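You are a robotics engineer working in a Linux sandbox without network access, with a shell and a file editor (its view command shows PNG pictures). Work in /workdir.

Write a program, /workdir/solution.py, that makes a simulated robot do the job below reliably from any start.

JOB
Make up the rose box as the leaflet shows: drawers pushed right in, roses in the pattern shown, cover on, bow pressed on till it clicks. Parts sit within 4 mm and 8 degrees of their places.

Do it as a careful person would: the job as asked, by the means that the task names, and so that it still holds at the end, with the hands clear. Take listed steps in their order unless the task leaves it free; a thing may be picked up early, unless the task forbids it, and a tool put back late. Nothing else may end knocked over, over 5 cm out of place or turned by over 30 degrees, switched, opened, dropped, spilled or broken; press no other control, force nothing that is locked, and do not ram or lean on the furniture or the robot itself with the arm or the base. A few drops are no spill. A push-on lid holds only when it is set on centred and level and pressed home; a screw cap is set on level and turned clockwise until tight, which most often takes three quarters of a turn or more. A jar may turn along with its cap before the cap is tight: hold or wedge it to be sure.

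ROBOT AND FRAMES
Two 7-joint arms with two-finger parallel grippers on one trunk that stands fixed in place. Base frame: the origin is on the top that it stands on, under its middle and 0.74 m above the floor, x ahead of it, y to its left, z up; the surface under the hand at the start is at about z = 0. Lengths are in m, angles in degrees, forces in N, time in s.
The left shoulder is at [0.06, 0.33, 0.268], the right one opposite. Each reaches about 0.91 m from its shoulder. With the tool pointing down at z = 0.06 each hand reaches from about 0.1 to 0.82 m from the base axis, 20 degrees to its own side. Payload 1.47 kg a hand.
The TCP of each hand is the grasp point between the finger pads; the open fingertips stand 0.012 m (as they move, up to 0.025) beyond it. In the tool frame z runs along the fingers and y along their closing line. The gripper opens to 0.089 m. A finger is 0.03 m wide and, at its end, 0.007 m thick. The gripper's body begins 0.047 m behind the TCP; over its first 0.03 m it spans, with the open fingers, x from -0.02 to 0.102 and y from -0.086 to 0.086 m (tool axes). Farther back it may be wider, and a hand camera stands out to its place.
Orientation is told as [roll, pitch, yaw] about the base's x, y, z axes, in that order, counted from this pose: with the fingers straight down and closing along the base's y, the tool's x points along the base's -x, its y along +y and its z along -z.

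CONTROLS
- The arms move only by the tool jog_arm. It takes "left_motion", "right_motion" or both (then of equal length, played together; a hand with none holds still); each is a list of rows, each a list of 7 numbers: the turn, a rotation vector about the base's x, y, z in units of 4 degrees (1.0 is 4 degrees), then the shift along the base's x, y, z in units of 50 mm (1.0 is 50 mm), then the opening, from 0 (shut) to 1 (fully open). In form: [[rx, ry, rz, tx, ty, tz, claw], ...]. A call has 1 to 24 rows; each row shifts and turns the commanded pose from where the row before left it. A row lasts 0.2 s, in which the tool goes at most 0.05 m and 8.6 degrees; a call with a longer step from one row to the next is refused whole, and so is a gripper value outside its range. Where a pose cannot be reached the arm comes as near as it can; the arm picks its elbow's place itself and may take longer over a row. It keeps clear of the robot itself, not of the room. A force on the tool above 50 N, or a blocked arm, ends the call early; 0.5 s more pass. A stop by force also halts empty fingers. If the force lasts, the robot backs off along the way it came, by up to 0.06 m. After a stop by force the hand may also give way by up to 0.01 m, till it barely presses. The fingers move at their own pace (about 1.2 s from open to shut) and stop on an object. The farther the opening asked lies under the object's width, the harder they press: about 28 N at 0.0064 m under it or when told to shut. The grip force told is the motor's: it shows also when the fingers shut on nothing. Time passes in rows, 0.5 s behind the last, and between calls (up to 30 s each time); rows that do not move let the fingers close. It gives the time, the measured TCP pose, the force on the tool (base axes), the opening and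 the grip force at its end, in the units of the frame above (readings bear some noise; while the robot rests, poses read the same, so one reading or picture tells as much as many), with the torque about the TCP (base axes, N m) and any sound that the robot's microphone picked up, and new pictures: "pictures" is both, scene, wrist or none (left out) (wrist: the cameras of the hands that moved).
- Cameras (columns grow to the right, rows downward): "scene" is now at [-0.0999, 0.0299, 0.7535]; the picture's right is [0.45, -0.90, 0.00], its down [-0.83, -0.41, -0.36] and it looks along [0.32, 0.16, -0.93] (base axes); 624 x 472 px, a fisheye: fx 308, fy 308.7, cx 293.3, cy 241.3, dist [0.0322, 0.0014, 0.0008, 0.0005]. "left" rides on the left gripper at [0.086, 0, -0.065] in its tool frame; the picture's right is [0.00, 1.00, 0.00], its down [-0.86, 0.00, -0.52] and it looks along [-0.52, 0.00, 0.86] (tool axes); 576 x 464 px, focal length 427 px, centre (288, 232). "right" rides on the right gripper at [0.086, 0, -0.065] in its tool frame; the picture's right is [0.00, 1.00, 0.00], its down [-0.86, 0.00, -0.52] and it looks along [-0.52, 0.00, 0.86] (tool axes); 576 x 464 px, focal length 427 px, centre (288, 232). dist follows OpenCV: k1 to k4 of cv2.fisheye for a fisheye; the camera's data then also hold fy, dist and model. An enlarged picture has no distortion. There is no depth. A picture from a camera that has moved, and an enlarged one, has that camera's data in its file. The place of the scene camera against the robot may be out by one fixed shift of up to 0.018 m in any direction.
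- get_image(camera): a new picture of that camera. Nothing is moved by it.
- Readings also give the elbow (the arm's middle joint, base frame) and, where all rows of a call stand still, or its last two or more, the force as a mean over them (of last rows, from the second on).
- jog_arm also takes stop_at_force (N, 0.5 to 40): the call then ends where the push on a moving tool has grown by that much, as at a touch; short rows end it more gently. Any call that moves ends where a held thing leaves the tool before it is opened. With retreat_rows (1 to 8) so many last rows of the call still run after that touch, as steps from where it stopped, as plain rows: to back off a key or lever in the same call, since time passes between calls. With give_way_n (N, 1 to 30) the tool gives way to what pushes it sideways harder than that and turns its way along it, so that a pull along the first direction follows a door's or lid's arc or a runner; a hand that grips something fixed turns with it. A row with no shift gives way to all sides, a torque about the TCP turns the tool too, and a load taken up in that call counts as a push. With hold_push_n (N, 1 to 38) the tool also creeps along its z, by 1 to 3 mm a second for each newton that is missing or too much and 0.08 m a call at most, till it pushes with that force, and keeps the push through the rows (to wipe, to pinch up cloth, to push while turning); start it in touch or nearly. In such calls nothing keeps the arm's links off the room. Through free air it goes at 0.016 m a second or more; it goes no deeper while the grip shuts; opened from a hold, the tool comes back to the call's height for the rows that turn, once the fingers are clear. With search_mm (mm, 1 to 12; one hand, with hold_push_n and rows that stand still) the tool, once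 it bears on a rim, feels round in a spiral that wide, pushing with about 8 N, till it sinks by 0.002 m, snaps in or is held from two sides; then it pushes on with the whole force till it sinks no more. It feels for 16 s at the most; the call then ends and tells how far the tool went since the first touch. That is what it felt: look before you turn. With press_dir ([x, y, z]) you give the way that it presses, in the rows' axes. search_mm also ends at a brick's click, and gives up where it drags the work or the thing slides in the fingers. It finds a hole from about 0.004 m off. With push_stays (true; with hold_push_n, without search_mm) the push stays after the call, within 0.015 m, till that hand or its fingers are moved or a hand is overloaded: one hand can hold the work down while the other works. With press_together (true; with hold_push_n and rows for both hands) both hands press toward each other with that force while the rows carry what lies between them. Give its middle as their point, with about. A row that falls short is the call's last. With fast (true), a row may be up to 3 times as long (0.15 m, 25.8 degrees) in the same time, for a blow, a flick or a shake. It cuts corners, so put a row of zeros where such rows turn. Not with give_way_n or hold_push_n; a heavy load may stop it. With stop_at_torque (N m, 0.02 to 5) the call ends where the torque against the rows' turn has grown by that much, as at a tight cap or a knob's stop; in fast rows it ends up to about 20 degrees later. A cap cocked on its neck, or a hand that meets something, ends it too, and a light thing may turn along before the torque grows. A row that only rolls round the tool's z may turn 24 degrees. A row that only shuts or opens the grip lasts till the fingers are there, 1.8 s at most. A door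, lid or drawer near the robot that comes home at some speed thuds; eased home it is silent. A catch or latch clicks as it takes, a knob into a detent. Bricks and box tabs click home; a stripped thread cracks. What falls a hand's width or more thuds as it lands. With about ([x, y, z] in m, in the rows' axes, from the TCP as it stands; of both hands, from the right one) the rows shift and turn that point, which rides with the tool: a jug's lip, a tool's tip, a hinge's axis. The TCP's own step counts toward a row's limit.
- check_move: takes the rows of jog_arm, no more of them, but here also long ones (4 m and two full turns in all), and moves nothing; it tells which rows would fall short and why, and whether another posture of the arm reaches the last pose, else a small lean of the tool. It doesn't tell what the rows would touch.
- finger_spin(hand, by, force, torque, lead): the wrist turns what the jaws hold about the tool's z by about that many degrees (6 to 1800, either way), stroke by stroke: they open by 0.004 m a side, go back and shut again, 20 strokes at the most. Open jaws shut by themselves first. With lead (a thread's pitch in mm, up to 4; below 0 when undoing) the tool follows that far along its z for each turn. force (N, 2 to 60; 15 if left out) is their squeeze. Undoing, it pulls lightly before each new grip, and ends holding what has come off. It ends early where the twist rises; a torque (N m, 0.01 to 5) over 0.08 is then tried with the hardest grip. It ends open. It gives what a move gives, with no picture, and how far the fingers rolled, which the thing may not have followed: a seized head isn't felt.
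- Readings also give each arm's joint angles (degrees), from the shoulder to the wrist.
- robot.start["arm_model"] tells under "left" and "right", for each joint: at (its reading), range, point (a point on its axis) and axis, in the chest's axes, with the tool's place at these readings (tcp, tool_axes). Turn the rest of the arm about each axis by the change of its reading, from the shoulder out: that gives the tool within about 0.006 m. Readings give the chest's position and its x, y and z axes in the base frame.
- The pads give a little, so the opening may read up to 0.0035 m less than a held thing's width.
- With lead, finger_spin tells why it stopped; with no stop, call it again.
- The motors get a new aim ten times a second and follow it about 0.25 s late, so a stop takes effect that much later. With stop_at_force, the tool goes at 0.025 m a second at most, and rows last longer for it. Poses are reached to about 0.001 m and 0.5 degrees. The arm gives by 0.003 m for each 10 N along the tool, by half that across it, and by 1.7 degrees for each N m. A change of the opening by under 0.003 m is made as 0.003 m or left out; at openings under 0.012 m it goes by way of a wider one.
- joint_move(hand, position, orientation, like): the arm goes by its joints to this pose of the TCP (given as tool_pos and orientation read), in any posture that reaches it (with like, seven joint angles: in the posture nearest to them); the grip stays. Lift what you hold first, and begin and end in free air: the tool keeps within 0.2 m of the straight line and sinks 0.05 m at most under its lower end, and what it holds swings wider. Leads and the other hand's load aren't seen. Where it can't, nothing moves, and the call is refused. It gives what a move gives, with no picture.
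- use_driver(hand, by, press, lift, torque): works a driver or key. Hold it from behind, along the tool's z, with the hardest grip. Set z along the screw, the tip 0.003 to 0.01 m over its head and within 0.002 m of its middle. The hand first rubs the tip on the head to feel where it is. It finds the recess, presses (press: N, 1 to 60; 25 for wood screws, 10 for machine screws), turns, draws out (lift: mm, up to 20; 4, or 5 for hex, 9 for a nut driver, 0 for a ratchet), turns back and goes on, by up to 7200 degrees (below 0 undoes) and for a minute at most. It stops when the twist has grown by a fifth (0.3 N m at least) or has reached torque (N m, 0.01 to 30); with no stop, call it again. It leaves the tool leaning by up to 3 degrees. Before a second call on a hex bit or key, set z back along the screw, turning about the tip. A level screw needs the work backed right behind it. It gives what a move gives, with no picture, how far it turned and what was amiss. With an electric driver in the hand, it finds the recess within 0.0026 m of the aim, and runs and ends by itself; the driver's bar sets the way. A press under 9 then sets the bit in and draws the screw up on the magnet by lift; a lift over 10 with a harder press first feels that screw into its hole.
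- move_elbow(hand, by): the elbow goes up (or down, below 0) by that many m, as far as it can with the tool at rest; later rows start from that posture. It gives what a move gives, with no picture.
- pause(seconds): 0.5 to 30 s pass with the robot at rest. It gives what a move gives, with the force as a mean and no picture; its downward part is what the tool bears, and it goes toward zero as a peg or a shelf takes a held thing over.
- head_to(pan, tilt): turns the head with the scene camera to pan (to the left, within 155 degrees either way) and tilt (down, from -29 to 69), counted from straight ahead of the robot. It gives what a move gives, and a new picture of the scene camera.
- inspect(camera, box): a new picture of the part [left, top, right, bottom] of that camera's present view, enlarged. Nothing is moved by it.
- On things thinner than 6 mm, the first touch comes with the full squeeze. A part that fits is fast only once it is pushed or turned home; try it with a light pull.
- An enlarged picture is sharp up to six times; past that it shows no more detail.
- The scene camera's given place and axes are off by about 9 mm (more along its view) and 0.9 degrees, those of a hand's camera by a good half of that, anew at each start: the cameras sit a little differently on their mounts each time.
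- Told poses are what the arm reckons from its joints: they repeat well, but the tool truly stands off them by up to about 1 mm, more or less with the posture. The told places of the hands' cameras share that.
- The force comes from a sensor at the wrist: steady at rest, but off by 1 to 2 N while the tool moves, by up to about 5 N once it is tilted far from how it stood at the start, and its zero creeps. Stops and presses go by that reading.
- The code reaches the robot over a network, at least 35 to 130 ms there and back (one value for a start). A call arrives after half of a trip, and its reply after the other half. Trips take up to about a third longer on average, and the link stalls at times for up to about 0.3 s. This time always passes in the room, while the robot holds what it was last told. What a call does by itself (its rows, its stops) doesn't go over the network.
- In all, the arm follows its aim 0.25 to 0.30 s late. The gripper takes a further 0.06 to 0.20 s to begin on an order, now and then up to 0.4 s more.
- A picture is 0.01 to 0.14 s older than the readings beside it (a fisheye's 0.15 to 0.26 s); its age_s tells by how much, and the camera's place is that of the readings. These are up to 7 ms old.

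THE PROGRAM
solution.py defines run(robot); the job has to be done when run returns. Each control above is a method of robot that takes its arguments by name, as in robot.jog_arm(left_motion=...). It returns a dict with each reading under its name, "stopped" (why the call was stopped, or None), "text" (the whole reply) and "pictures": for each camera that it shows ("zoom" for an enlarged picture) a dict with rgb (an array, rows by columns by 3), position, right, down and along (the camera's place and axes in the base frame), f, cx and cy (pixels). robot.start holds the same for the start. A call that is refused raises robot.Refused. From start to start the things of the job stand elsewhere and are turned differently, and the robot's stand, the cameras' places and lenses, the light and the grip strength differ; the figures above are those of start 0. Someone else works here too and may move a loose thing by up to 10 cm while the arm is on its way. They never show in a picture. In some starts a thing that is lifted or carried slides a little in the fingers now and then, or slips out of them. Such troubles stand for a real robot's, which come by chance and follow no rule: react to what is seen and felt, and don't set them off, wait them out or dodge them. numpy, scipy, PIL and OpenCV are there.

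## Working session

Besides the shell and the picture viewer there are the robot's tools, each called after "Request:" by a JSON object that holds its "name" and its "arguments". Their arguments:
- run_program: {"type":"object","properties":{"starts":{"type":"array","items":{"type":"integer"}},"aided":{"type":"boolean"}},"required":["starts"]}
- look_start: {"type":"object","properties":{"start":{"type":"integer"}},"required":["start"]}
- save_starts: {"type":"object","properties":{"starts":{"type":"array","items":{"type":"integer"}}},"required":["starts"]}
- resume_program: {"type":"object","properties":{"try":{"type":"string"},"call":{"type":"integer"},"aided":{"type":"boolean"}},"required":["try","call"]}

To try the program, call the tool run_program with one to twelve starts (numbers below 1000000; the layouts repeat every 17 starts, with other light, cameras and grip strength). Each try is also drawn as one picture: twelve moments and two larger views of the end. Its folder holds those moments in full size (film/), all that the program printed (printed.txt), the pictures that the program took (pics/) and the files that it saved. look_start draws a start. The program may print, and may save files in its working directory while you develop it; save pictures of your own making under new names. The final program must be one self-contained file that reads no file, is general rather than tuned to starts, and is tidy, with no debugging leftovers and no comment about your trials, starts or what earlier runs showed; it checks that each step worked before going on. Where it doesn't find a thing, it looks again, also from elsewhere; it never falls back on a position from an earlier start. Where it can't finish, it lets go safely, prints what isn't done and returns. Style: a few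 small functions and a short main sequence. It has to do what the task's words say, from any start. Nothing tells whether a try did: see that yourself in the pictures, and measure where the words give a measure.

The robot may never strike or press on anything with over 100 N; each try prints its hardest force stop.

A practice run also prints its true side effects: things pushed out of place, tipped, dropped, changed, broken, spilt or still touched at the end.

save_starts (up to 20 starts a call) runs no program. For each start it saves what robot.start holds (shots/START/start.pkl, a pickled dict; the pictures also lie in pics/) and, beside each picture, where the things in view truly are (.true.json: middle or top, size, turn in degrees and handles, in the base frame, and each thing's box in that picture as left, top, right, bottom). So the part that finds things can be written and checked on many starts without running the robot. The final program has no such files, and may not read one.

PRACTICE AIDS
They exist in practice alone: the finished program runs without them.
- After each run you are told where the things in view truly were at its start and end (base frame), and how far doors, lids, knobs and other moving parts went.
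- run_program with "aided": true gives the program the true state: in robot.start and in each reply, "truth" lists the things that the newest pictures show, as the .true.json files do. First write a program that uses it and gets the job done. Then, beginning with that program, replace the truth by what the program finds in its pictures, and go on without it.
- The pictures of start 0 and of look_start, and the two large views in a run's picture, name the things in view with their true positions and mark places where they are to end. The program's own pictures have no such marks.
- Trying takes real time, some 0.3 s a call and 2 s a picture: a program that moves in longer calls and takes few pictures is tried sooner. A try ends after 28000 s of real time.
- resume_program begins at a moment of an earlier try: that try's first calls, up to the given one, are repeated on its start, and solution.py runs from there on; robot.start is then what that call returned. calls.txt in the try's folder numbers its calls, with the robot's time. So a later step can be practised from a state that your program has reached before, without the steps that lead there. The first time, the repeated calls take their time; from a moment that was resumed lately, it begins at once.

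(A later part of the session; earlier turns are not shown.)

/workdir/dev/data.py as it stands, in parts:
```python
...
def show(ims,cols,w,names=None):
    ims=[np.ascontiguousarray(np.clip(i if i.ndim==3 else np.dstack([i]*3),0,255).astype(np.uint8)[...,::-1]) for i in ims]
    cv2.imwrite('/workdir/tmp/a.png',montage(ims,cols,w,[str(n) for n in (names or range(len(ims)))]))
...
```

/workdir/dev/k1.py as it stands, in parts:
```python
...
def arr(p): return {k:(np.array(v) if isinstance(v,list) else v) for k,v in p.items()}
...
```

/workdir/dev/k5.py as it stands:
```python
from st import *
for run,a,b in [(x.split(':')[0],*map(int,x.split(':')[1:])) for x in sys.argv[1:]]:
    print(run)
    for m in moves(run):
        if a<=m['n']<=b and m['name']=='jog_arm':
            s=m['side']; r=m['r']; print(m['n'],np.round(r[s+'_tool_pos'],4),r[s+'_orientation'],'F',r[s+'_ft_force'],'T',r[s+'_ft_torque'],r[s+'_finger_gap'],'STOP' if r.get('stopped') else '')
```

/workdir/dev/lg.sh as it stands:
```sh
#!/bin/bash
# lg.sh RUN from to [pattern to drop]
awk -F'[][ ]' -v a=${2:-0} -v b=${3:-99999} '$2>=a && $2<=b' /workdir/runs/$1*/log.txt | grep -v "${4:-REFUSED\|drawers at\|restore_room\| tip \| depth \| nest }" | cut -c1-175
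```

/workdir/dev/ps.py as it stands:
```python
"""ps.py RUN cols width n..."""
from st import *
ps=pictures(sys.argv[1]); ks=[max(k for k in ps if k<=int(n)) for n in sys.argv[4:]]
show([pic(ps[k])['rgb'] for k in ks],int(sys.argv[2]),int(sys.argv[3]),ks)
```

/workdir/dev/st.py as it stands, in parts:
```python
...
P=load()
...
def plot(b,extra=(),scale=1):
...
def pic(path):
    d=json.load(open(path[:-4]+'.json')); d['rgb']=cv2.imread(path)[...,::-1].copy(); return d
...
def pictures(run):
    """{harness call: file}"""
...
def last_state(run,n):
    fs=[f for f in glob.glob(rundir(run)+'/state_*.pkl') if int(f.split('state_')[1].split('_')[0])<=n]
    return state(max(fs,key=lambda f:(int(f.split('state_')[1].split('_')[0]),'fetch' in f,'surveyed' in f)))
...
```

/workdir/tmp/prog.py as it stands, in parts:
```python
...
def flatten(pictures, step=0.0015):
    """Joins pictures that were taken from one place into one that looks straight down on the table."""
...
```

Request:
{"name": "run_program", "arguments": {"starts": [10,11,12,13,14,15,16], "aided": true}}

```text
start 10: the program ran to its end; ended at 1009 s after 571 calls; force stops 0; side effects: none; picture: runs/034_start10/film.png
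truly, at the start (base frame, m): rose box middle [0.21, -0.044, 0.037], turned 176.0 degrees; soap drawer middle [0.459, -0.124, 0.015], turned 50.0 degrees; soap drawer middle [0.462, -0.268, 0.015], turned 154.0 degrees; soap rose middle [0.457, 0.283, 0.031], turned 130.0 degrees; soap rose middle [0.422, 0.153, 0.038], turned -90.0 degrees; soap rose middle [0.422, 0.095, 0.038], turned -90.0 degrees; soap rose middle [0.322, 0.314, 0.031], turned -167.0 degrees; soap rose middle [0.364, 0.153, 0.038], turned -90.0 degrees; soap rose middle [0.364, 0.095, 0.038], turned -90.0 degrees; soap rose middle [0.306, 0.211, 0.038], turned -90.0 degrees; soap rose middle [0.306, 0.153, 0.038], turned -90.0 degrees; soap rose middle [0.306, 0.095, 0.038], turned -90.0 degrees; soap rose middle [0.275, 0.404, 0.016], turned -163.0 degrees; soap rose middle [0.248, 0.153, 0.038], turned -90.0 degrees; soap rose middle [0.103, 0.132, 0.031], turned -32.0 degrees; clear cover middle [0.27, -0.255, 0.037], turned -177.0 degrees
truly, at the end (base frame, m): rose box middle [0.208, -0.047, 0.037], turned 179.0 degrees; soap drawer middle [0.159, -0.005, 0.019], turned 178.0 degrees; soap rose middle [0.132, -0.095, 0.078], turned -20.0 degrees; soap rose middle [0.184, 0.004, 0.078], turned -92.0 degrees; soap rose middle [0.134, 0.005, 0.078], turned -106.0 degrees; soap rose middle [0.282, -0.098, 0.078], turned 176.0 degrees; soap rose middle [0.133, -0.045, 0.078], turned -93.0 degrees; soap rose middle [0.284, 0.002, 0.078], turned -61.0 degrees; soap rose middle [0.183, -0.046, 0.078], turned -45.0 degrees; soap rose middle [0.283, -0.048, 0.078], turned -47.0 degrees; soap rose middle [0.233, -0.047, 0.078], turned -78.0 degrees; soap rose middle [0.234, 0.003, 0.078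], turned -80.0 degrees; soap rose middle [0.232, -0.097, 0.078], turned -104.0 degrees; soap rose middle [0.182, -0.096, 0.078], turned -12.0 degrees; clear cover middle [0.209, -0.048, 0.103], turned -1.0 degrees; dotted bow middle [0.209, -0.048, 0.135], turned -78.0 degrees
Looking again: a rose does not find its hole.
Looking again: a red rose is not where it was.
Looking again: the box is not where it was.
The rose box is made up.
[571] END real 1048s cpu 113s

start 11: the program ran to its end; ended at 878 s after 528 calls; force stops 0; side effects: none; picture: runs/034_start11/film.png
truly, at the start (base frame, m): rose box middle [0.289, -0.066, 0.037], turned -91.0 degrees; soap drawer middle [0.486, -0.163, 0.015], turned 171.0 degrees; soap drawer middle [0.526, -0.309, 0.015], turned 149.0 degrees; soap rose middle [0.457, 0.2, 0.038], turned -97.0 degrees; soap rose middle [0.451, 0.143, 0.038], turned -97.0 degrees; soap rose middle [0.444, 0.085, 0.038], turned -97.0 degrees; soap rose middle [0.4, 0.207, 0.038], turned -97.0 degrees; soap rose middle [0.393, 0.15, 0.038], turned -97.0 degrees; soap rose middle [0.386, 0.092, 0.038], turned -97.0 degrees; soap rose middle [0.387, 0.309, 0.031], turned 30.0 degrees; soap rose middle [0.335, 0.156, 0.038], turned -97.0 degrees; soap rose middle [0.329, 0.099, 0.038], turned -97.0 degrees; soap rose middle [0.153, 0.235, 0.031], turned -71.0 degrees; soap rose middle [0.093, 0.139, 0.031], turned -94.0 degrees; soap rose middle [0.119, 0.052, 0.031], turned 27.0 degrees; clear cover middle [0.316, -0.302, 0.037], turned 8.0 degrees
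truly, at the end (base frame, m): rose box middle [0.299, -0.069, 0.037], turned -91.0 degrees; soap drawer middle [0.262, -0.019, 0.019], turned -91.0 degrees; soap drawer middle [0.26, -0.118, 0.019], turned -91.0 degrees; soap rose middle [0.249, -0.043, 0.078], turned -98.0 degrees; soap rose middle [0.248, -0.093, 0.078], turned -112.0 degrees; soap rose middle [0.251, 0.007, 0.078], turned -128.0 degrees; soap rose middle [0.298, -0.094, 0.078], turned -69.0 degrees; soap rose middle [0.298, -0.144, 0.078], turned -124.0 degrees; soap rose middle [0.3, -0.044, 0.078], turned -158.0 degrees; soap rose middle [0.348, -0.145, 0.078], turned 29.0 degrees; soap rose middle [0.3, 0.006, 0.078], turned -96.0 degrees; soap rose middle [0.348, -0.095, 0.078], turned -99.0 degrees; soap rose middle [0.35, 0.004, 0.078], turned -102.0 degrees; soap rose middle [0.349, -0.044, 0.078], turned -79.0 degrees; soap rose middle [0.248, -0.143, 0.078], turned 30.0 degrees; clear cover middle [0.299, -0.068, 0.103], turned 89.0 degrees
Looking again: a purple rose is not where it was.
Looking again: a purple rose had to be worked free.
The rose box is made up.
[528] END real 944s cpu 162s

start 12: the program ran to its end; ended at 560 s after 302 calls; force stops 0; side effects: none; picture: runs/034_start12/film.png
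truly, at the start (base frame, m): rose box middle [0.309, -0.08, 0.037], turned -91.0 degrees; soap drawer middle [0.483, -0.133, 0.015], turned 172.0 degrees; soap drawer middle [0.559, -0.308, 0.015], turned 91.0 degrees; soap rose middle [0.422, 0.211, 0.038], turned -90.0 degrees; soap rose middle [0.422, 0.153, 0.038], turned -90.0 degrees; soap rose middle [0.422, 0.095, 0.038], turned -90.0 degrees; soap rose middle [0.364, 0.211, 0.038], turned -90.0 degrees; soap rose middle [0.364, 0.153, 0.038], turned -90.0 degrees; soap rose middle [0.364, 0.095, 0.038], turned -90.0 degrees; soap rose middle [0.306, 0.211, 0.038], turned -90.0 degrees; soap rose middle [0.306, 0.153, 0.038], turned -90.0 degrees; soap rose middle [0.306, 0.095, 0.038], turned -90.0 degrees; soap rose middle [0.345, 0.341, 0.031], turned 8.0 degrees; soap rose middle [0.077, 0.095, 0.031], turned -18.0 degrees; soap rose middle [0.174, -0.013, 0.031], turned 30.0 degrees; clear cover middle [0.302, -0.305, 0.037], turned 169.0 degrees
truly, at the end (base frame, m): rose box middle [0.315, -0.081, 0.037], turned -92.0 degrees; soap drawer middle [0.279, -0.031, 0.019], turned -92.0 degrees; soap drawer middle [0.56, -0.351, 0.015], turned 91.0 degrees; soap rose middle [0.422, 0.211, 0.038], turned -90.0 degrees; soap rose middle [0.422, 0.153, 0.038], turned -90.0 degrees; soap rose middle [0.422, 0.095, 0.038], turned -90.0 degrees; soap rose middle [0.364, 0.211, 0.038], turned -90.0 degrees; soap rose middle [0.364, 0.153, 0.038], turned -90.0 degrees; soap rose middle [0.364, 0.095, 0.038], turned -90.0 degrees; soap rose middle [0.306, 0.211, 0.038], turned -90.0 degrees; soap rose middle [0.306, 0.153, 0.038], turned -90.0 degrees; soap rose middle [0.306, 0.095, 0.038], turned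 -90.0 degrees; soap rose middle [0.345, 0.341, 0.031], turned 8.0 degrees; soap rose middle [0.077, 0.095, 0.031], turned -18.0 degrees; soap rose middle [0.169, -0.089, 0.031], turned 15.0 degrees; clear cover middle [0.302, -0.305, 0.037], turned 169.0 degrees
Looking again: a drawer had to be worked free.
Looking again: a drawer is out of reach.
Looking again: a drawer is out of reach.
Looking again: a drawer is out of reach.
Looking again: a drawer is out of reach.
Looking again: a drawer is out of reach.
Looking again: a drawer is out of reach.
Looking again: a drawer is out of reach.
Not done: drawers, back row, middle row, front row, cover, bow.
[302] END real 621s cpu 66s

start 13: the program ran to its end; ended at 669 s after 419 calls; force stops 0; side effects: none; picture: runs/034_start13/film.png
truly, at the start (base frame, m): rose box middle [0.292, -0.07, 0.037], turned 84.0 degrees; soap drawer middle [0.462, -0.143, 0.015], turned -65.0 degrees; soap drawer middle [0.537, -0.325, 0.015], turned 35.0 degrees; soap rose middle [0.454, 0.233, 0.038], turned -82.0 degrees; soap rose middle [0.462, 0.176, 0.038], turned -82.0 degrees; soap rose middle [0.47, 0.118, 0.038], turned -82.0 degrees; soap rose middle [0.49, 0.311, 0.031], turned 92.0 degrees; soap rose middle [0.405, 0.167, 0.038], turned -82.0 degrees; soap rose middle [0.413, 0.11, 0.038], turned -82.0 degrees; soap rose middle [0.268, 0.31, 0.031], turned 153.0 degrees; soap rose middle [0.347, 0.159, 0.038], turned -82.0 degrees; soap rose middle [0.355, 0.102, 0.038], turned -82.0 degrees; soap rose middle [0.073, 0.118, 0.031], turned -159.0 degrees; soap rose middle [0.29, 0.151, 0.038], turned -82.0 degrees; soap rose middle [0.216, 0.099, 0.031], turned -88.0 degrees; clear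 cover middle [0.327, -0.311, 0.037], turned -6.0 degrees
truly, at the end (base frame, m): rose box middle [0.279, -0.068, 0.037], turned 84.0 degrees; soap drawer middle [0.321, -0.023, 0.019], turned 84.0 degrees; soap rose middle [0.326, -0.099, 0.078], turned -52.0 degrees; soap rose middle [0.331, -0.049, 0.078], turned -43.0 degrees; soap rose middle [0.337, 0.002, 0.078], turned -75.0 degrees; soap rose middle [0.282, -0.043, 0.078], turned 87.0 degrees; soap rose middle [0.287, 0.007, 0.078], turned -135.0 degrees; soap rose middle [0.321, -0.148, 0.078], turned -76.0 degrees; soap rose middle [0.222, -0.137, 0.078], turned 147.0 degrees; soap rose middle [0.271, -0.143, 0.078], turned -89.0 degrees; soap rose middle [0.276, -0.093, 0.078], turned -33.0 degrees; soap rose middle [0.238, 0.012, 0.078], turned -138.0 degrees; soap rose middle [0.227, -0.088, 0.078], turned -139.0 degrees; soap rose middle [0.233, -0.038, 0.078], turned -94.0 degrees; clear cover middle [0.28, -0.068, 0.103], turned -96.0 degrees; dotted bow middle [0.28, -0.068, 0.135], turned -122.0 degrees
The rose box is made up.
[419] END real 656s cpu 30s

start 14: the program ran to its end; ended at 780 s after 528 calls; force stops 0; side effects: none; picture: runs/034_start14/film.png
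truly, at the start (base frame, m): rose box middle [0.248, -0.077, 0.037], turned -98.0 degrees; soap drawer middle [0.414, -0.141, 0.015], turned 11.0 degrees; soap drawer middle [0.516, -0.28, 0.015], turned -176.0 degrees; soap rose middle [0.495, 0.214, 0.038], turned -90.0 degrees; soap rose middle [0.495, 0.156, 0.038], turned -90.0 degrees; soap rose middle [0.495, 0.098, 0.038], turned -90.0 degrees; soap rose middle [0.392, 0.296, 0.031], turned 30.0 degrees; soap rose middle [0.437, 0.156, 0.038], turned -90.0 degrees; soap rose middle [0.437, 0.098, 0.038], turned -90.0 degrees; soap rose middle [0.313, 0.33, 0.031], turned -42.0 degrees; soap rose middle [0.379, 0.156, 0.038], turned -90.0 degrees; soap rose middle [0.379, 0.098, 0.038], turned -90.0 degrees; soap rose middle [0.072, 0.231, 0.031], turned 94.0 degrees; soap rose middle [0.321, 0.156, 0.038], turned -90.0 degrees; soap rose middle [0.189, 0.145, 0.031], turned 116.0 degrees; clear cover middle [0.323, -0.317, 0.037], turned 1.0 degrees
truly, at the end (base frame, m): rose box middle [0.264, -0.076, 0.037], turned -102.0 degrees; soap drawer middle [0.238, -0.02, 0.019], turned -102.0 degrees; soap drawer middle [0.217, -0.117, 0.019], turned -102.0 degrees; soap rose middle [0.259, -0.101, 0.078], turned -116.0 degrees; soap rose middle [0.21, -0.091, 0.078], turned -70.0 degrees; soap rose middle [0.199, -0.139, 0.078], turned -86.0 degrees; soap rose middle [0.329, -0.014, 0.078], turned 35.0 degrees; soap rose middle [0.248, -0.15, 0.078], turned -115.0 degrees; soap rose middle [0.231, 0.007, 0.078], turned -95.0 degrees; soap rose middle [0.297, -0.16, 0.078], turned -38.0 degrees; soap rose middle [0.28, -0.003, 0.078], turned -69.0 degrees; soap rose middle [0.269, -0.052, 0.078],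 turned -116.0 degrees; soap rose middle [0.072, 0.231, 0.031], turned 94.0 degrees; soap rose middle [0.318, -0.062, 0.078], turned -87.0 degrees; soap rose middle [0.307, -0.111, 0.078], turned 122.0 degrees; clear cover middle [0.323, -0.317, 0.037], turned 1.0 degrees
Looking again: the fingers met something above a purple rose.
Looking again: a red rose is out of reach.
Looking again: a red rose is out of reach.
Looking again: a red rose is out of reach.
Looking again: a red rose is out of reach.
Looking again: a red rose is out of reach.
Looking again: a red rose is out of reach.
Looking again: a red rose is out of reach.
Looking again: a red rose is out of reach.
Not done: front row, cover, bow.
[528] END real 770s cpu 76s

start 15: the program ran to its end; ended at 683 s after 443 calls; force stops 0; side effects: none; picture: runs/034_start15/film.png
truly, at the start (base frame, m): rose box middle [0.326, 0.238, 0.037], turned -88.0 degrees; soap drawer middle [0.484, 0.134, 0.015], turned -8.0 degrees; soap drawer middle [0.459, -0.021, 0.015], turned -165.0 degrees; soap rose middle [0.52, 0.575, 0.031], turned -14.0 degrees; soap rose middle [0.452, 0.448, 0.038], turned -91.0 degrees; soap rose middle [0.451, 0.39, 0.038], turned -91.0 degrees; soap rose middle [0.395, 0.507, 0.038], turned -91.0 degrees; soap rose middle [0.394, 0.449, 0.038], turned -91.0 degrees; soap rose middle [0.393, 0.391, 0.038], turned -91.0 degrees; soap rose middle [0.375, 0.581, 0.031], turned 94.0 degrees; soap rose middle [0.337, 0.45, 0.038], turned -91.0 degrees; soap rose middle [0.336, 0.392, 0.038], turned -91.0 degrees; soap rose middle [0.046, 0.509, 0.031], turned -45.0 degrees; clear cover middle [0.216, 0.008, 0.037], turned -8.0 degrees; dotted bow middle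 [0.482, 0.301, 0.015], turned -85.0 degrees; rose carrier middle [0.366, 0.45, 0.017], turned -91.0 degrees
truly, at the end (base frame, m): rose box middle [0.334, 0.234, 0.037], turned -92.0 degrees; soap drawer middle [0.295, 0.186, 0.019], turned -92.0 degrees; soap drawer middle [0.298, 0.285, 0.019], turned -91.0 degrees; soap rose middle [0.333, 0.209, 0.078], turned -47.0 degrees; soap rose middle [0.283, 0.21, 0.078], turned -123.0 degrees; soap rose middle [0.282, 0.16, 0.078], turned -63.0 degrees; soap rose middle [0.284, 0.26, 0.078], turned -107.0 degrees; soap rose middle [0.336, 0.309, 0.078], turned -92.0 degrees; soap rose middle [0.286, 0.31, 0.078], turned -77.0 degrees; soap rose middle [0.386, 0.308, 0.078], turned 93.0 degrees; soap rose middle [0.385, 0.258, 0.078], turned -77.0 degrees; soap rose middle [0.335, 0.259, 0.078], turned -100.0 degrees; soap rose middle [0.382, 0.158, 0.078], turned -108.0 degrees; soap rose middle [0.332, 0.159, 0.078], turned -47.0 degrees; soap rose middle [0.383, 0.207, 0.078], turned 64.0 degrees; clear cover middle [0.334, 0.233, 0.103], turned -91.0 degrees
The rose box is made up.
[443] END real 710s cpu 44s

start 16: the program ran to its end; ended at 1439 s after 842 calls; force stops 1, the hardest at 203 N; side effects: none; picture: runs/034_start16/film.png
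truly, at the start (base frame, m): rose box middle [0.328, -0.081, 0.037], turned -88.0 degrees; soap drawer middle [0.478, -0.109, 0.015], turned -176.0 degrees; soap drawer middle [0.517, -0.306, 0.015], turned 160.0 degrees; soap rose middle [0.515, 0.19, 0.031], turned 135.0 degrees; soap rose middle [0.428, 0.151, 0.038], turned -89.0 degrees; soap rose middle [0.429, 0.093, 0.038], turned -89.0 degrees; soap rose middle [0.526, 0.293, 0.031], turned -172.0 degrees; soap rose middle [0.37, 0.149, 0.038], turned -89.0 degrees; soap rose middle [0.371, 0.091, 0.038], turned -89.0 degrees; soap rose middle [0.395, 0.314, 0.031], turned 29.0 degrees; soap rose middle [0.312, 0.148, 0.038], turned -89.0 degrees; soap rose middle [0.313, 0.09, 0.038], turned -89.0 degrees; soap rose middle [0.135, 0.189, 0.031], turned 131.0 degrees; soap rose middle [0.254, 0.147, 0.038], turned -89.0 degrees; soap rose middle [0.214, 0.069, 0.031], turned -4.0 degrees; clear cover middle [0.311, -0.314, 0.037], turned 0.0 degrees
truly, at the end (base frame, m): rose box middle [0.261, -0.131, 0.037], turned -93.0 degrees; soap drawer middle [0.214, -0.178, 0.019], turned -93.0 degrees; soap drawer middle [0.224, -0.079, 0.019], turned -93.0 degrees; soap rose middle [0.213, -0.103, 0.078], turned 2.0 degrees; soap rose middle [0.21, -0.153, 0.078], turned -89.0 degrees; soap rose middle [0.207, -0.203, 0.078], turned -106.0 degrees; soap rose middle [0.26, -0.156, 0.078], turned -133.0 degrees; soap rose middle [0.265, -0.056, 0.078], turned -118.0 degrees; soap rose middle [0.215, -0.054, 0.078], turned -105.0 degrees; soap rose middle [0.307, -0.209, 0.078], turned 29.0 degrees; soap rose middle [0.313, -0.109, 0.079], turned -92.0 degrees; soap rose middle [0.263, -0.106, 0.078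], turned -15.0 degrees; soap rose middle [0.315, -0.059, 0.078], turned 98.0 degrees; soap rose middle [0.257, -0.205, 0.078], turned -128.0 degrees; soap rose middle [0.31, -0.159, 0.078], turned -27.0 degrees; clear cover middle [0.288, -0.034, 0.083], turned 176.0 degrees
Looking again: a drawer is not where it was.
Looking again: the fingers met something above a red rose.
Looking again: a red rose is not where it was.
Looking again: the right arm was held up.
Looking again: there is no way to a red rose.
Looking again: there is no way to a red rose.
Looking again: the bow does not click.
Looking again: the box is not where it was.
Looking again: the box is not where it was.
Looking again: the box is not where it was.
Looking again: the box is not where it was.
Looking again: the box is not where it was.
Looking again: the box is not where it was.
Looking again: the box is not where it was.
[835]    text: stopped (right hand): the force on the tool passed its limit at 203 N (the readings are from after the stop); the commanded pose is now the measured one
While leaving: the right arm was held up.
While leaving: the right hand has lost hold of the bow.
Not done: bow.
[842] END real 1838s cpu 394s
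```

```bash
cd /workdir; dev/lg.sh 034_start16 0 900 "REFUSED\|drawers at\|restore_room\| tip \| depth \| planted\|== fetch\| hover \|plan purple\|plan white" | cut -c1-150| sed -n '8,70p'
```

```text
[98 172s] plan drawer(0.514,-0.313,0.000 y159 s0.62)<-0.8,-0.6 -0.6> right 12 2.3 180
[105 187s] TROUBLE a drawer is not where it was | hover:1473 < take:1478 < fetch:2029
[140 245s] surveyed walls [0.71, 0.48, 2.0] missing {} real 207s
[140 245s] == make_room real 207 cpu 21
[140 245s] room 0.0 [0. 0. 0.] [] right 1
[140 245s] plan drawer(0.538,-0.364,0.000 y159 s0.66)<-0.5,0.3 -0.2> right 12 2.0 180
[154 272s] check_box 0.0003 0.31
[163 291s] drawer out 0.0422 -0.0014
[173 309s] drawer out 0.0004 0.0023
[191 338s] plan red(0.136,0.189,0.046 y0 s0.89)<0.7,0.2 t0> left 0 3.1 150
[209 371s] plan red(0.396,0.315,0.046 y0 s0.81)<0.9,1.1 t0> left 3 1.1 180
[246 424s] plan red(0.526,0.293,0.046 y0 s0.85)<0.2,-0.0 t0> left 6 1.0 180
[372 601s] set aside red(0.521,0.199,0.019 y-124 t135 s0.69)<0.4,0.6 t135> left [ 0.49 -0.09  0.02] 9.7 70
[387 657s] plan red(0.490,-0.090,0.020 y-90 t100 s0.00)<0.0,3.4 t101> left 9 4.5 140
[396 671s] TROUBLE the fingers met something above a red rose | take:1485 < fetch:2029 < complete:2049
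[418 703s] surveyed walls [0.71, 0.48, 2.0] missing {} real 715s
[418 703s] plan red(0.487,-0.102,0.019 y92 t80 s0.70)<-0.8,-0.1 t80> right 9 3.6 140
[433 737s] plan red(0.190,-0.090,0.046 y0 s0.00)<1.0,2.0 t8> right 9 2.0 180
[436 741s] TROUBLE a red rose is not where it was | hover:1473 < take:1478 < fetch:2029
[463 780s] surveyed walls [0.71, 0.48, 2.0] missing {} real 788s
[463 780s] set aside red(0.189,-0.020,0.019 y-154 t180 s0.76)<0.1,0.4 t180> left [ 0.11 -0.19  0.02] 12.0 30
[477 838s] plan red(0.110,-0.190,0.020 y-0 t100 s0.00)<2.6,0.0 t100> right 9 5.9 140
[482 853s]    text: right hand out of reach, approached as far as the arm can: row 2 (row 2: the arm would meet the robot's body; short by 0.02 m and 
[483 854s]    text: right hand out of reach, approached as far as the arm can: row 1 (row 1: the arm would meet the robot's body; short by 0.022 m and
[483 854s] TROUBLE the right arm was held up | go:875 < hover:1468 < take:1478 < fetch:2029
[527 899s] surveyed walls [0.71, 0.48, 2.0] missing {} real 930s
[527 899s] plan red(0.114,-0.193,0.019 y-0 t91 s0.80)<1.7,-0.8 t80> left 9 6.0 140
[527 899s] TROUBLE there is no way to a red rose | hover:1462 < take:1478 < fetch:2029
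[566 937s] surveyed walls [0.71, 0.48, 2.0] missing {} real 963s
[566 937s] set aside red(0.113,-0.193,0.019 y180 t80 s0.85)<0.4,-0.5 t80> left [ 0.13 -0.11  0.02] 9.2 90
[584 971s] TROUBLE there is no way to a red rose | hover:1462 < take:1478 < set_aside:1555 < fetch:2023
[609 1004s] surveyed walls [0.71, 0.48, 2.0] missing {} real 1094s
[609 1004s] set aside red(0.113,-0.193,0.019 y180 t80 s0.85)<0.7,-0.6 t80> left [ 0.15 -0.19  0.02] 10.3 80
[633 1067s] set aside red(0.190,-0.090,0.020 y0 t80 s0.00)<1.4,0.0 t80> right [ 0.19 -0.09  0.02] 8.0 110
[648 1113s] plan red(0.190,-0.090,0.020 y90 t80 s0.00)<-1.0,0.4 t80> right 9 4.2 140
[675 1156s] plan cover(0.311,-0.315,0.000 y-1 s0.45)<0.1,-0.9 -0.6> right 14 1.7 180
[689 1177s] check_box 0.0083 0.56
[689 1177s] cover in hand cover(0.339,-0.100,0.209 y-85 s0.16)<0.3,-0.6 0.2> cover(0.339,-0.100,0.209 y-86 s0.41)<0.2,-1.0 -1.3> true [-1.   0.1 44.8]
[691 1182s] nest (0.003, 0.014, 1) [-0.0006 -0.0002  0.0003]
[692 1183s] nest (0.003, 0.002, 1) [ 0.0002  0.0002 -0.0003]
[693 1184s] nest (-0.004, 0.002, 1) [ 0.0006 -0.0001 -0.    ]
[694 1186s] nest (-0.003, 0.003, 0) [-0.     -0.0001  0.0001]
[695 1187s] nest (-0.003, -0.005, 0) [-0.     -0.0001  0.0049]
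[698 1191s] cover top 0.1201
[699 1193s] plan bow(0.473,0.011,0.000 y0 s0.69) left 15 1.3 180
[713 1216s] peg [0.001  0.0002 0.    ] 1.007296085357666 
[716 1222s]    text: heard: snap
[716 1222s] bow [-0.0007  0.0002  0.0007] [-0.4, -1.0, -1.1]
[717 1239s]    text: the left tool went since the first touch: [-0.0016, 0.0066, 0.0]
[717 1239s] press 20 [ 0.3339 -0.0747  0.1563] [-4.3, -3.5, 10.1]
[718 1256s]    text: the left tool went since the first touch: [-0.0012, 0.0064, -0.0003]
[718 1256s] press 30 [ 0.3325 -0.0683  0.1561] [-5.6, -4.3, 9.1]
[719 1273s]    text: the left tool went since the first touch: [-0.0014, 0.0064, -0.0001]
[719 1273s] press 38 [ 0.331  -0.062   0.1561] [-5.7, -2.0, 10.1]
[719 1273s] bow [-0.0044  0.0187 -0.0002] [-5.7, -2.0, 10.1]
[727 1285s] press 20 [ 0.3316 -0.0631  0.1746] [-4.5, 5.6, 19.7]
[728 1287s] press 30 [ 0.332  -0.0648  0.1749] [-6.7, 7.1, 29.6]
[729 1289s] press 38 [ 0.3322 -0.0651  0.1748] [-9.5, 11.3, 38.8]
[729 1289s] TROUBLE the bow does not click | put_bow:1847 < fit:2006 < fetch:2029
[744 1308s] surveyed walls [0.71, 0.48, 2.0] missing {} real 1665s
[744 1308s] plan bow(0.333,-0.065,0.119 y-89 s0.75) right 15 0.7 180
[756 1323s] peg [-0.0206  0.0015  0.    ] 1.018780407258113e-10 
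[756 1323s] TROUBLE the box is not where it was | put_bow:1831 < fit:2006 < fetch:2029
```

View /workdir/runs/034_start16/film.png

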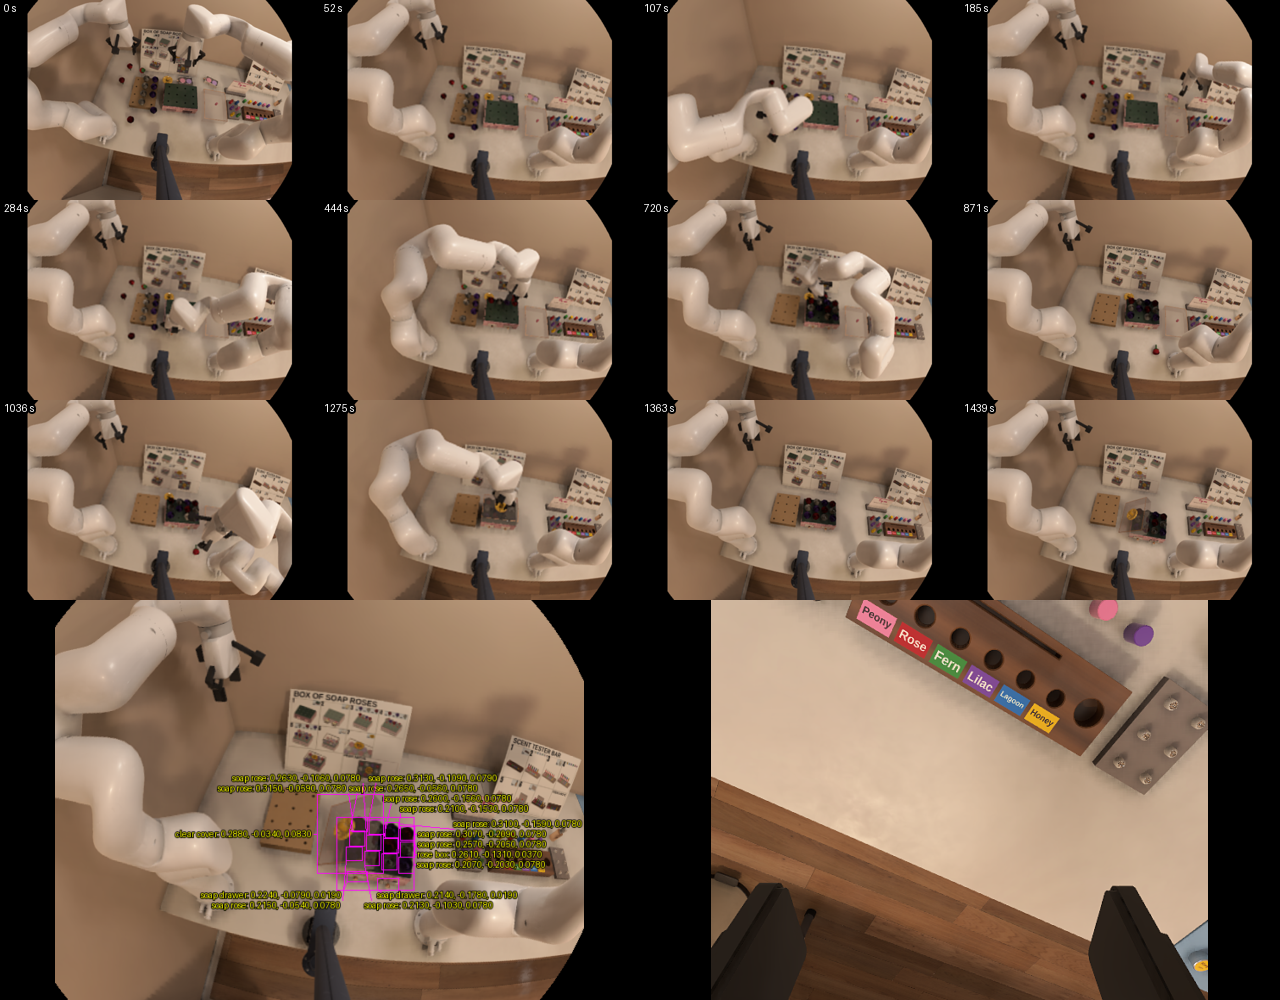

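```bash
cd /workdir; dev/lg.sh 034_start16 372 436 "xxx" | cut -c1-200; python3 dev/k5.py 034_start16:378:397 034_start16:419:433; python3 dev/ps.py 034_start16 3 400 376 378 392 394 421 423
```

```text
[372 601s] planted 0.0
[372 601s] == fetch [9] real 557 cpu 35
[372 601s] drawers at [-0.3, 0.2]
[372 601s] set aside red(0.521,0.199,0.019 y-124 t135 s0.69)<0.4,0.6 t135> left [ 0.49 -0.09  0.02] 9.7 70
[377 636s] hover red(0.523,0.199,0.019 y-128 t135 s0.76)<3.5,-1.2 t136> [-0.002   0.0024  0.    ] 0.69
[387 657s] == fetch [9] real 665 cpu 96
[387 657s] drawers at [-0.3, 0.2]
[387 657s] plan red(0.490,-0.090,0.020 y-90 t100 s0.00)<0.0,3.4 t101> left 9 4.5 140
[393 666s] hover red(0.488,-0.102,0.019 y92 t80 s0.74)<0.1,-0.1 t80> [ 0.0001 -0.0003  0.    ] 0.84
[396 671s] TROUBLE the fingers met something above a red rose | take:1485 < fetch:2029 < complete:2049
[418 703s] surveyed walls [0.71, 0.48, 2.0] missing {} real 715s
[418 703s] == restore_room real 715 cpu 101
[418 703s] drawers at [-0.2, 0.1]
[418 703s] == fetch [9] real 715 cpu 101
[418 703s] drawers at [-0.2, 0.1]
[418 703s] plan red(0.487,-0.102,0.019 y92 t80 s0.70)<-0.8,-0.1 t80> right 9 3.6 140
[423 714s] hover red(0.487,-0.103,0.019 y-88 t91 s0.76)<-0.3,-1.9 t80> [ 0.0001 -0.0008  0.    ] 0.81
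[433 737s] == fetch [9] real 750 cpu 103
[433 737s] drawers at [0.8, 0.1]
[433 737s] plan red(0.190,-0.090,0.046 y0 s0.00)<1.0,2.0 t8> right 9 2.0 180
[436 741s] TROUBLE a red rose is not where it was | hover:1473 < take:1478 < fetch:2029
034_start16
378 [0.5242 0.2081 0.0764] [-11.6, 25.6, 57.9] F [-1.6, 1.1, 0.6] T [-0.11, -0.25, 0.12] 0.0471 
379 [0.5232 0.2098 0.0368] [-11.7, 25.7, 57.9] F [-2.3, 0.7, 1.4] T [-0.1, -0.28, 0.11] 0.0471 
380 [0.5233 0.2099 0.037 ] [-11.7, 25.7, 57.9] F [-1.5, 1.0, 0.8] T [-0.09, -0.25, 0.12] 0.0315 
381 [0.5233 0.2097 0.0919] [-11.7, 25.6, 57.9] F [-1.6, 1.0, 0.3] T [-0.11, -0.24, 0.11] 0.0315 
382 [0.5233 0.2097 0.1311] [-11.7, 25.7, 57.8] F [-1.4, 0.8, 0.2] T [-0.09, -0.2, 0.1] 0.0315 
385 [ 0.4899 -0.0934  0.0411] [-0.2, -9.8, 90.1] F [-0.1, -1.3, 1.2] T [0.14, -0.05, -0.01] 0.0315 STOP
386 [ 0.4899 -0.0934  0.041 ] [-0.2, -9.8, 90.1] F [-0.4, -1.1, 0.6] T [0.13, -0.05, -0.01] 0.0467 
387 [ 0.4893 -0.0931  0.131 ] [-0.2, -9.8, 90.1] F [-0.3, -1.1, 0.6] T [0.15, -0.07, -0.01] 0.0467 
390 [ 0.4907 -0.006   0.0874] [0.2, 60.1, 90.2] F [-1.6, 2.7, 0.1] T [-0.18, -0.16, 0.21] 0.0887 
392 [ 0.4866 -0.0842  0.0699] [0.3, 60.0, 92.2] F [-1.8, 2.8, -0.7] T [-0.29, -0.18, 0.22] 0.0887 
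394 [ 0.486  -0.0845  0.0701] [0.2, 60.0, 92.1] F [-1.5, 2.8, -0.1] T [-0.22, -0.16, 0.18] 0.0471 
395 [ 0.4874 -0.0853  0.0485] [0.3, 60.0, 92.2] F [-1.6, 2.8, 0.2] T [-0.21, -0.14, 0.2] 0.0471 STOP
396 [ 0.4876 -0.085   0.0483] [0.4, 59.9, 92.3] F [-1.4, 3.0, 0.2] T [-0.2, -0.13, 0.16] 0.0471 STOP
397 [ 0.4869 -0.0845  0.2003] [0.2, 60.0, 92.1] F [-1.6, 2.8, -0.3] T [-0.24, -0.16, 0.2] 0.0471 
034_start16
422 [ 0.4869 -0.0904  0.0749] [0.1, 40.0, 92.1] F [-2.2, 0.6, 1.9] T [0.1, -0.33, 0.22] 0.0887 
424 [ 0.4866 -0.0907  0.0741] [0.1, 40.0, 92.1] F [-1.8, 0.7, 1.8] T [0.09, -0.28, 0.2] 0.0467 
425 [ 0.4871 -0.0904  0.0348] [0.3, 39.9, 92.2] F [-1.1, 0.7, 2.8] T [0.12, -0.2, 0.17] 0.0467 
426 [ 0.4864 -0.0909  0.0345] [-0.1, 39.8, 91.8] F [-2.0, 0.6, 2.3] T [0.11, -0.28, 0.2] 0.0308 
427 [ 0.4863 -0.0903  0.0893] [-0.2, 39.8, 91.9] F [-1.5, 0.8, 1.5] T [0.04, -0.24, 0.16] 0.0308 
428 [ 0.4864 -0.0903  0.1297] [-0.1, 39.8, 91.9] F [-1.7, 0.6, 1.6] T [0.08, -0.26, 0.18] 0.0308 
431 [ 0.1899 -0.0743  0.0591] [0.4, -50.9, -90.5] F [-2.2, 0.4, 2.8] T [0.15, -0.33, 0.31] 0.0308 STOP
432 [ 0.1899 -0.0743  0.0591] [0.4, -50.9, -90.5] F [-2.3, 0.9, 1.9] T [0.13, -0.32, 0.31] 0.0471 
433 [ 0.1896 -0.0739  0.15  ] [0.5, -50.8, -90.5] F [-2.2, 0.8, 2.2] T [0.16, -0.32, 0.29] 0.0471 
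```

View /workdir/tmp/a.png

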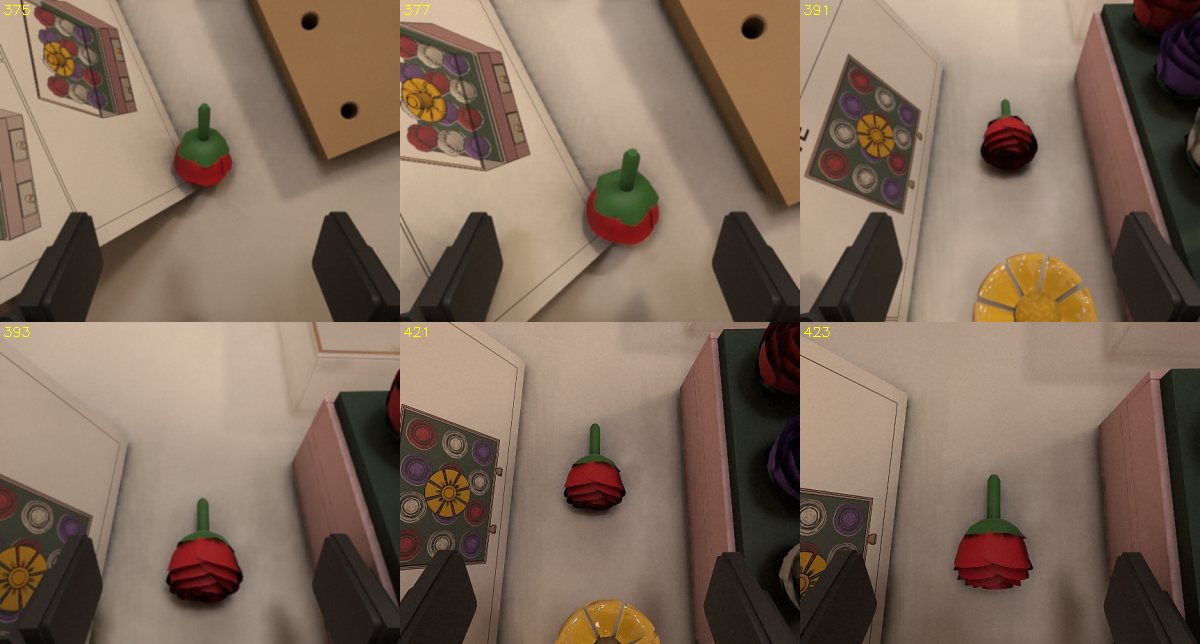

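```bash
cd /workdir; dev/lg.sh 034_start12 0 260 "REFUSED\|drawers at\|restore_room\| tip \| depth \| planted\|== fetch\| hover " | cut -c1-150| head -16; cd dev; python3 why.py 034_start12:165 0.56,-0.31 -v | cut -c1-200;  python3 why.py 034_start14:400 0.07,0.23 -v | cut -c1-200; python3 - <<'E'
from k1 import *
ims=[]
for run,n in (('034_start12',165),('034_start14',400)):
    ps=pictures(run); ks=[k for k in ps if 'zoom' in ps[k]][:3]
    b=last_state(run,n); ims+=[P.flatten([arr(pic(ps[k])) for k in ks])['rgb'][::-1,::-1].copy(),plot(b).copy()]
show(ims,2,620)
E
```

```text
[58 118s] surveyed walls [0.71, 0.48, 2.0] missing {} real 93s
[58 118s] == make_room real 93 cpu 10
[58 118s] room 3.9 [0. 0. 0.] [purple(0.174,-0.014,0.046 y0 s0.94)<-0.3,-1.1 t0>] left 1
[69 139s] plan drawer(0.482,-0.141,0.000 y172 s0.60)<-0.1,-1.6 -0.2> left 12 2.0 180
[84 160s] check_box 0.0008 0.27
[94 179s] drawer out 0.0404 -0.0005
[104 197s] drawer out -0.0004 0.0009
[104 197s] nudge drawer(0.552,-0.310,0.000 y91 s0.57)<-0.4,-1.5 0.2> [ 0.001 -0.04   0.   ] 3
[108 209s] TROUBLE a drawer had to be worked free | work_free:1983 < fetch:2033 < complete:2049
[136 264s] surveyed walls [0.71, 0.48, 2.0] missing {} real 251s
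[136 264s] == make_room real 251 cpu 19
[136 264s] room 1.9 [0. 0. 0.] [] left 1
[136 264s] TROUBLE a drawer is out of reach | nudge:1591 < work_free:1982 < fetch:2033
[162 308s] surveyed walls [0.71, 0.48, 2.0] missing {} real 307s
[162 308s] == make_room real 307 cpu 27
[162 308s] room 1.9 [0. 0. 0.] [] left 1
drawer [ 0.553 -0.352  0.   ] 0 91
r 0 take 1.3 {'ok': 1} seat 2.7
r 0 take 0.7 {'ok': 1} seat 2.8
r -12 take 1.4 {'ok': 1} seat 3.4
r 12 take 1.4 {'ok': 1} seat 3.5
r -12 take 3.6 {'ok': 1} seat 3.5
r 12 take 1.1 {'ok': 1} seat 3.1
r -24 take 1.8 {'ok': 1} seat inf
r 24 take inf {'wall': 1} seat inf
r -24 take inf {'wall': 1} seat inf
r 24 take 2.4 {'ok': 1} seat inf
l 0 take inf {'far': 1} seat 0.9
l 0 take inf {'far': 1} seat 1.0
l -12 take inf {'far': 1} seat 2.3
l 12 take inf {'far': 1} seat 1.6
l -12 take inf {'far': 1} seat 1.7
l 12 take inf {'far': 1} seat 2.1
l -24 take inf {'far': 1} seat inf
l 24 take inf {'far': 1} seat inf
l -24 take inf {'far': 1} seat inf
l 24 take inf {'far': 1} seat inf
red [0.055 0.244 0.046] 0 0
r 0 take inf {'stand': 24} seat 0.8
r -15 take inf {'stand': 24} seat 0.6
r -30 take inf {'stand': 24} seat 0.8
r 15 take inf {'stand': 24} seat 0.8
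r 30 take inf {'stand': 24} seat 1.1
l 0 take inf {'stand': 24} seat 0.6
l -15 take inf {'stand': 24} seat 0.6
l -30 take inf {'stand': 24} seat 0.6
l 15 take inf {'stand': 24} seat 0.8
l 30 take inf {'stand': 24} seat 0.8
```

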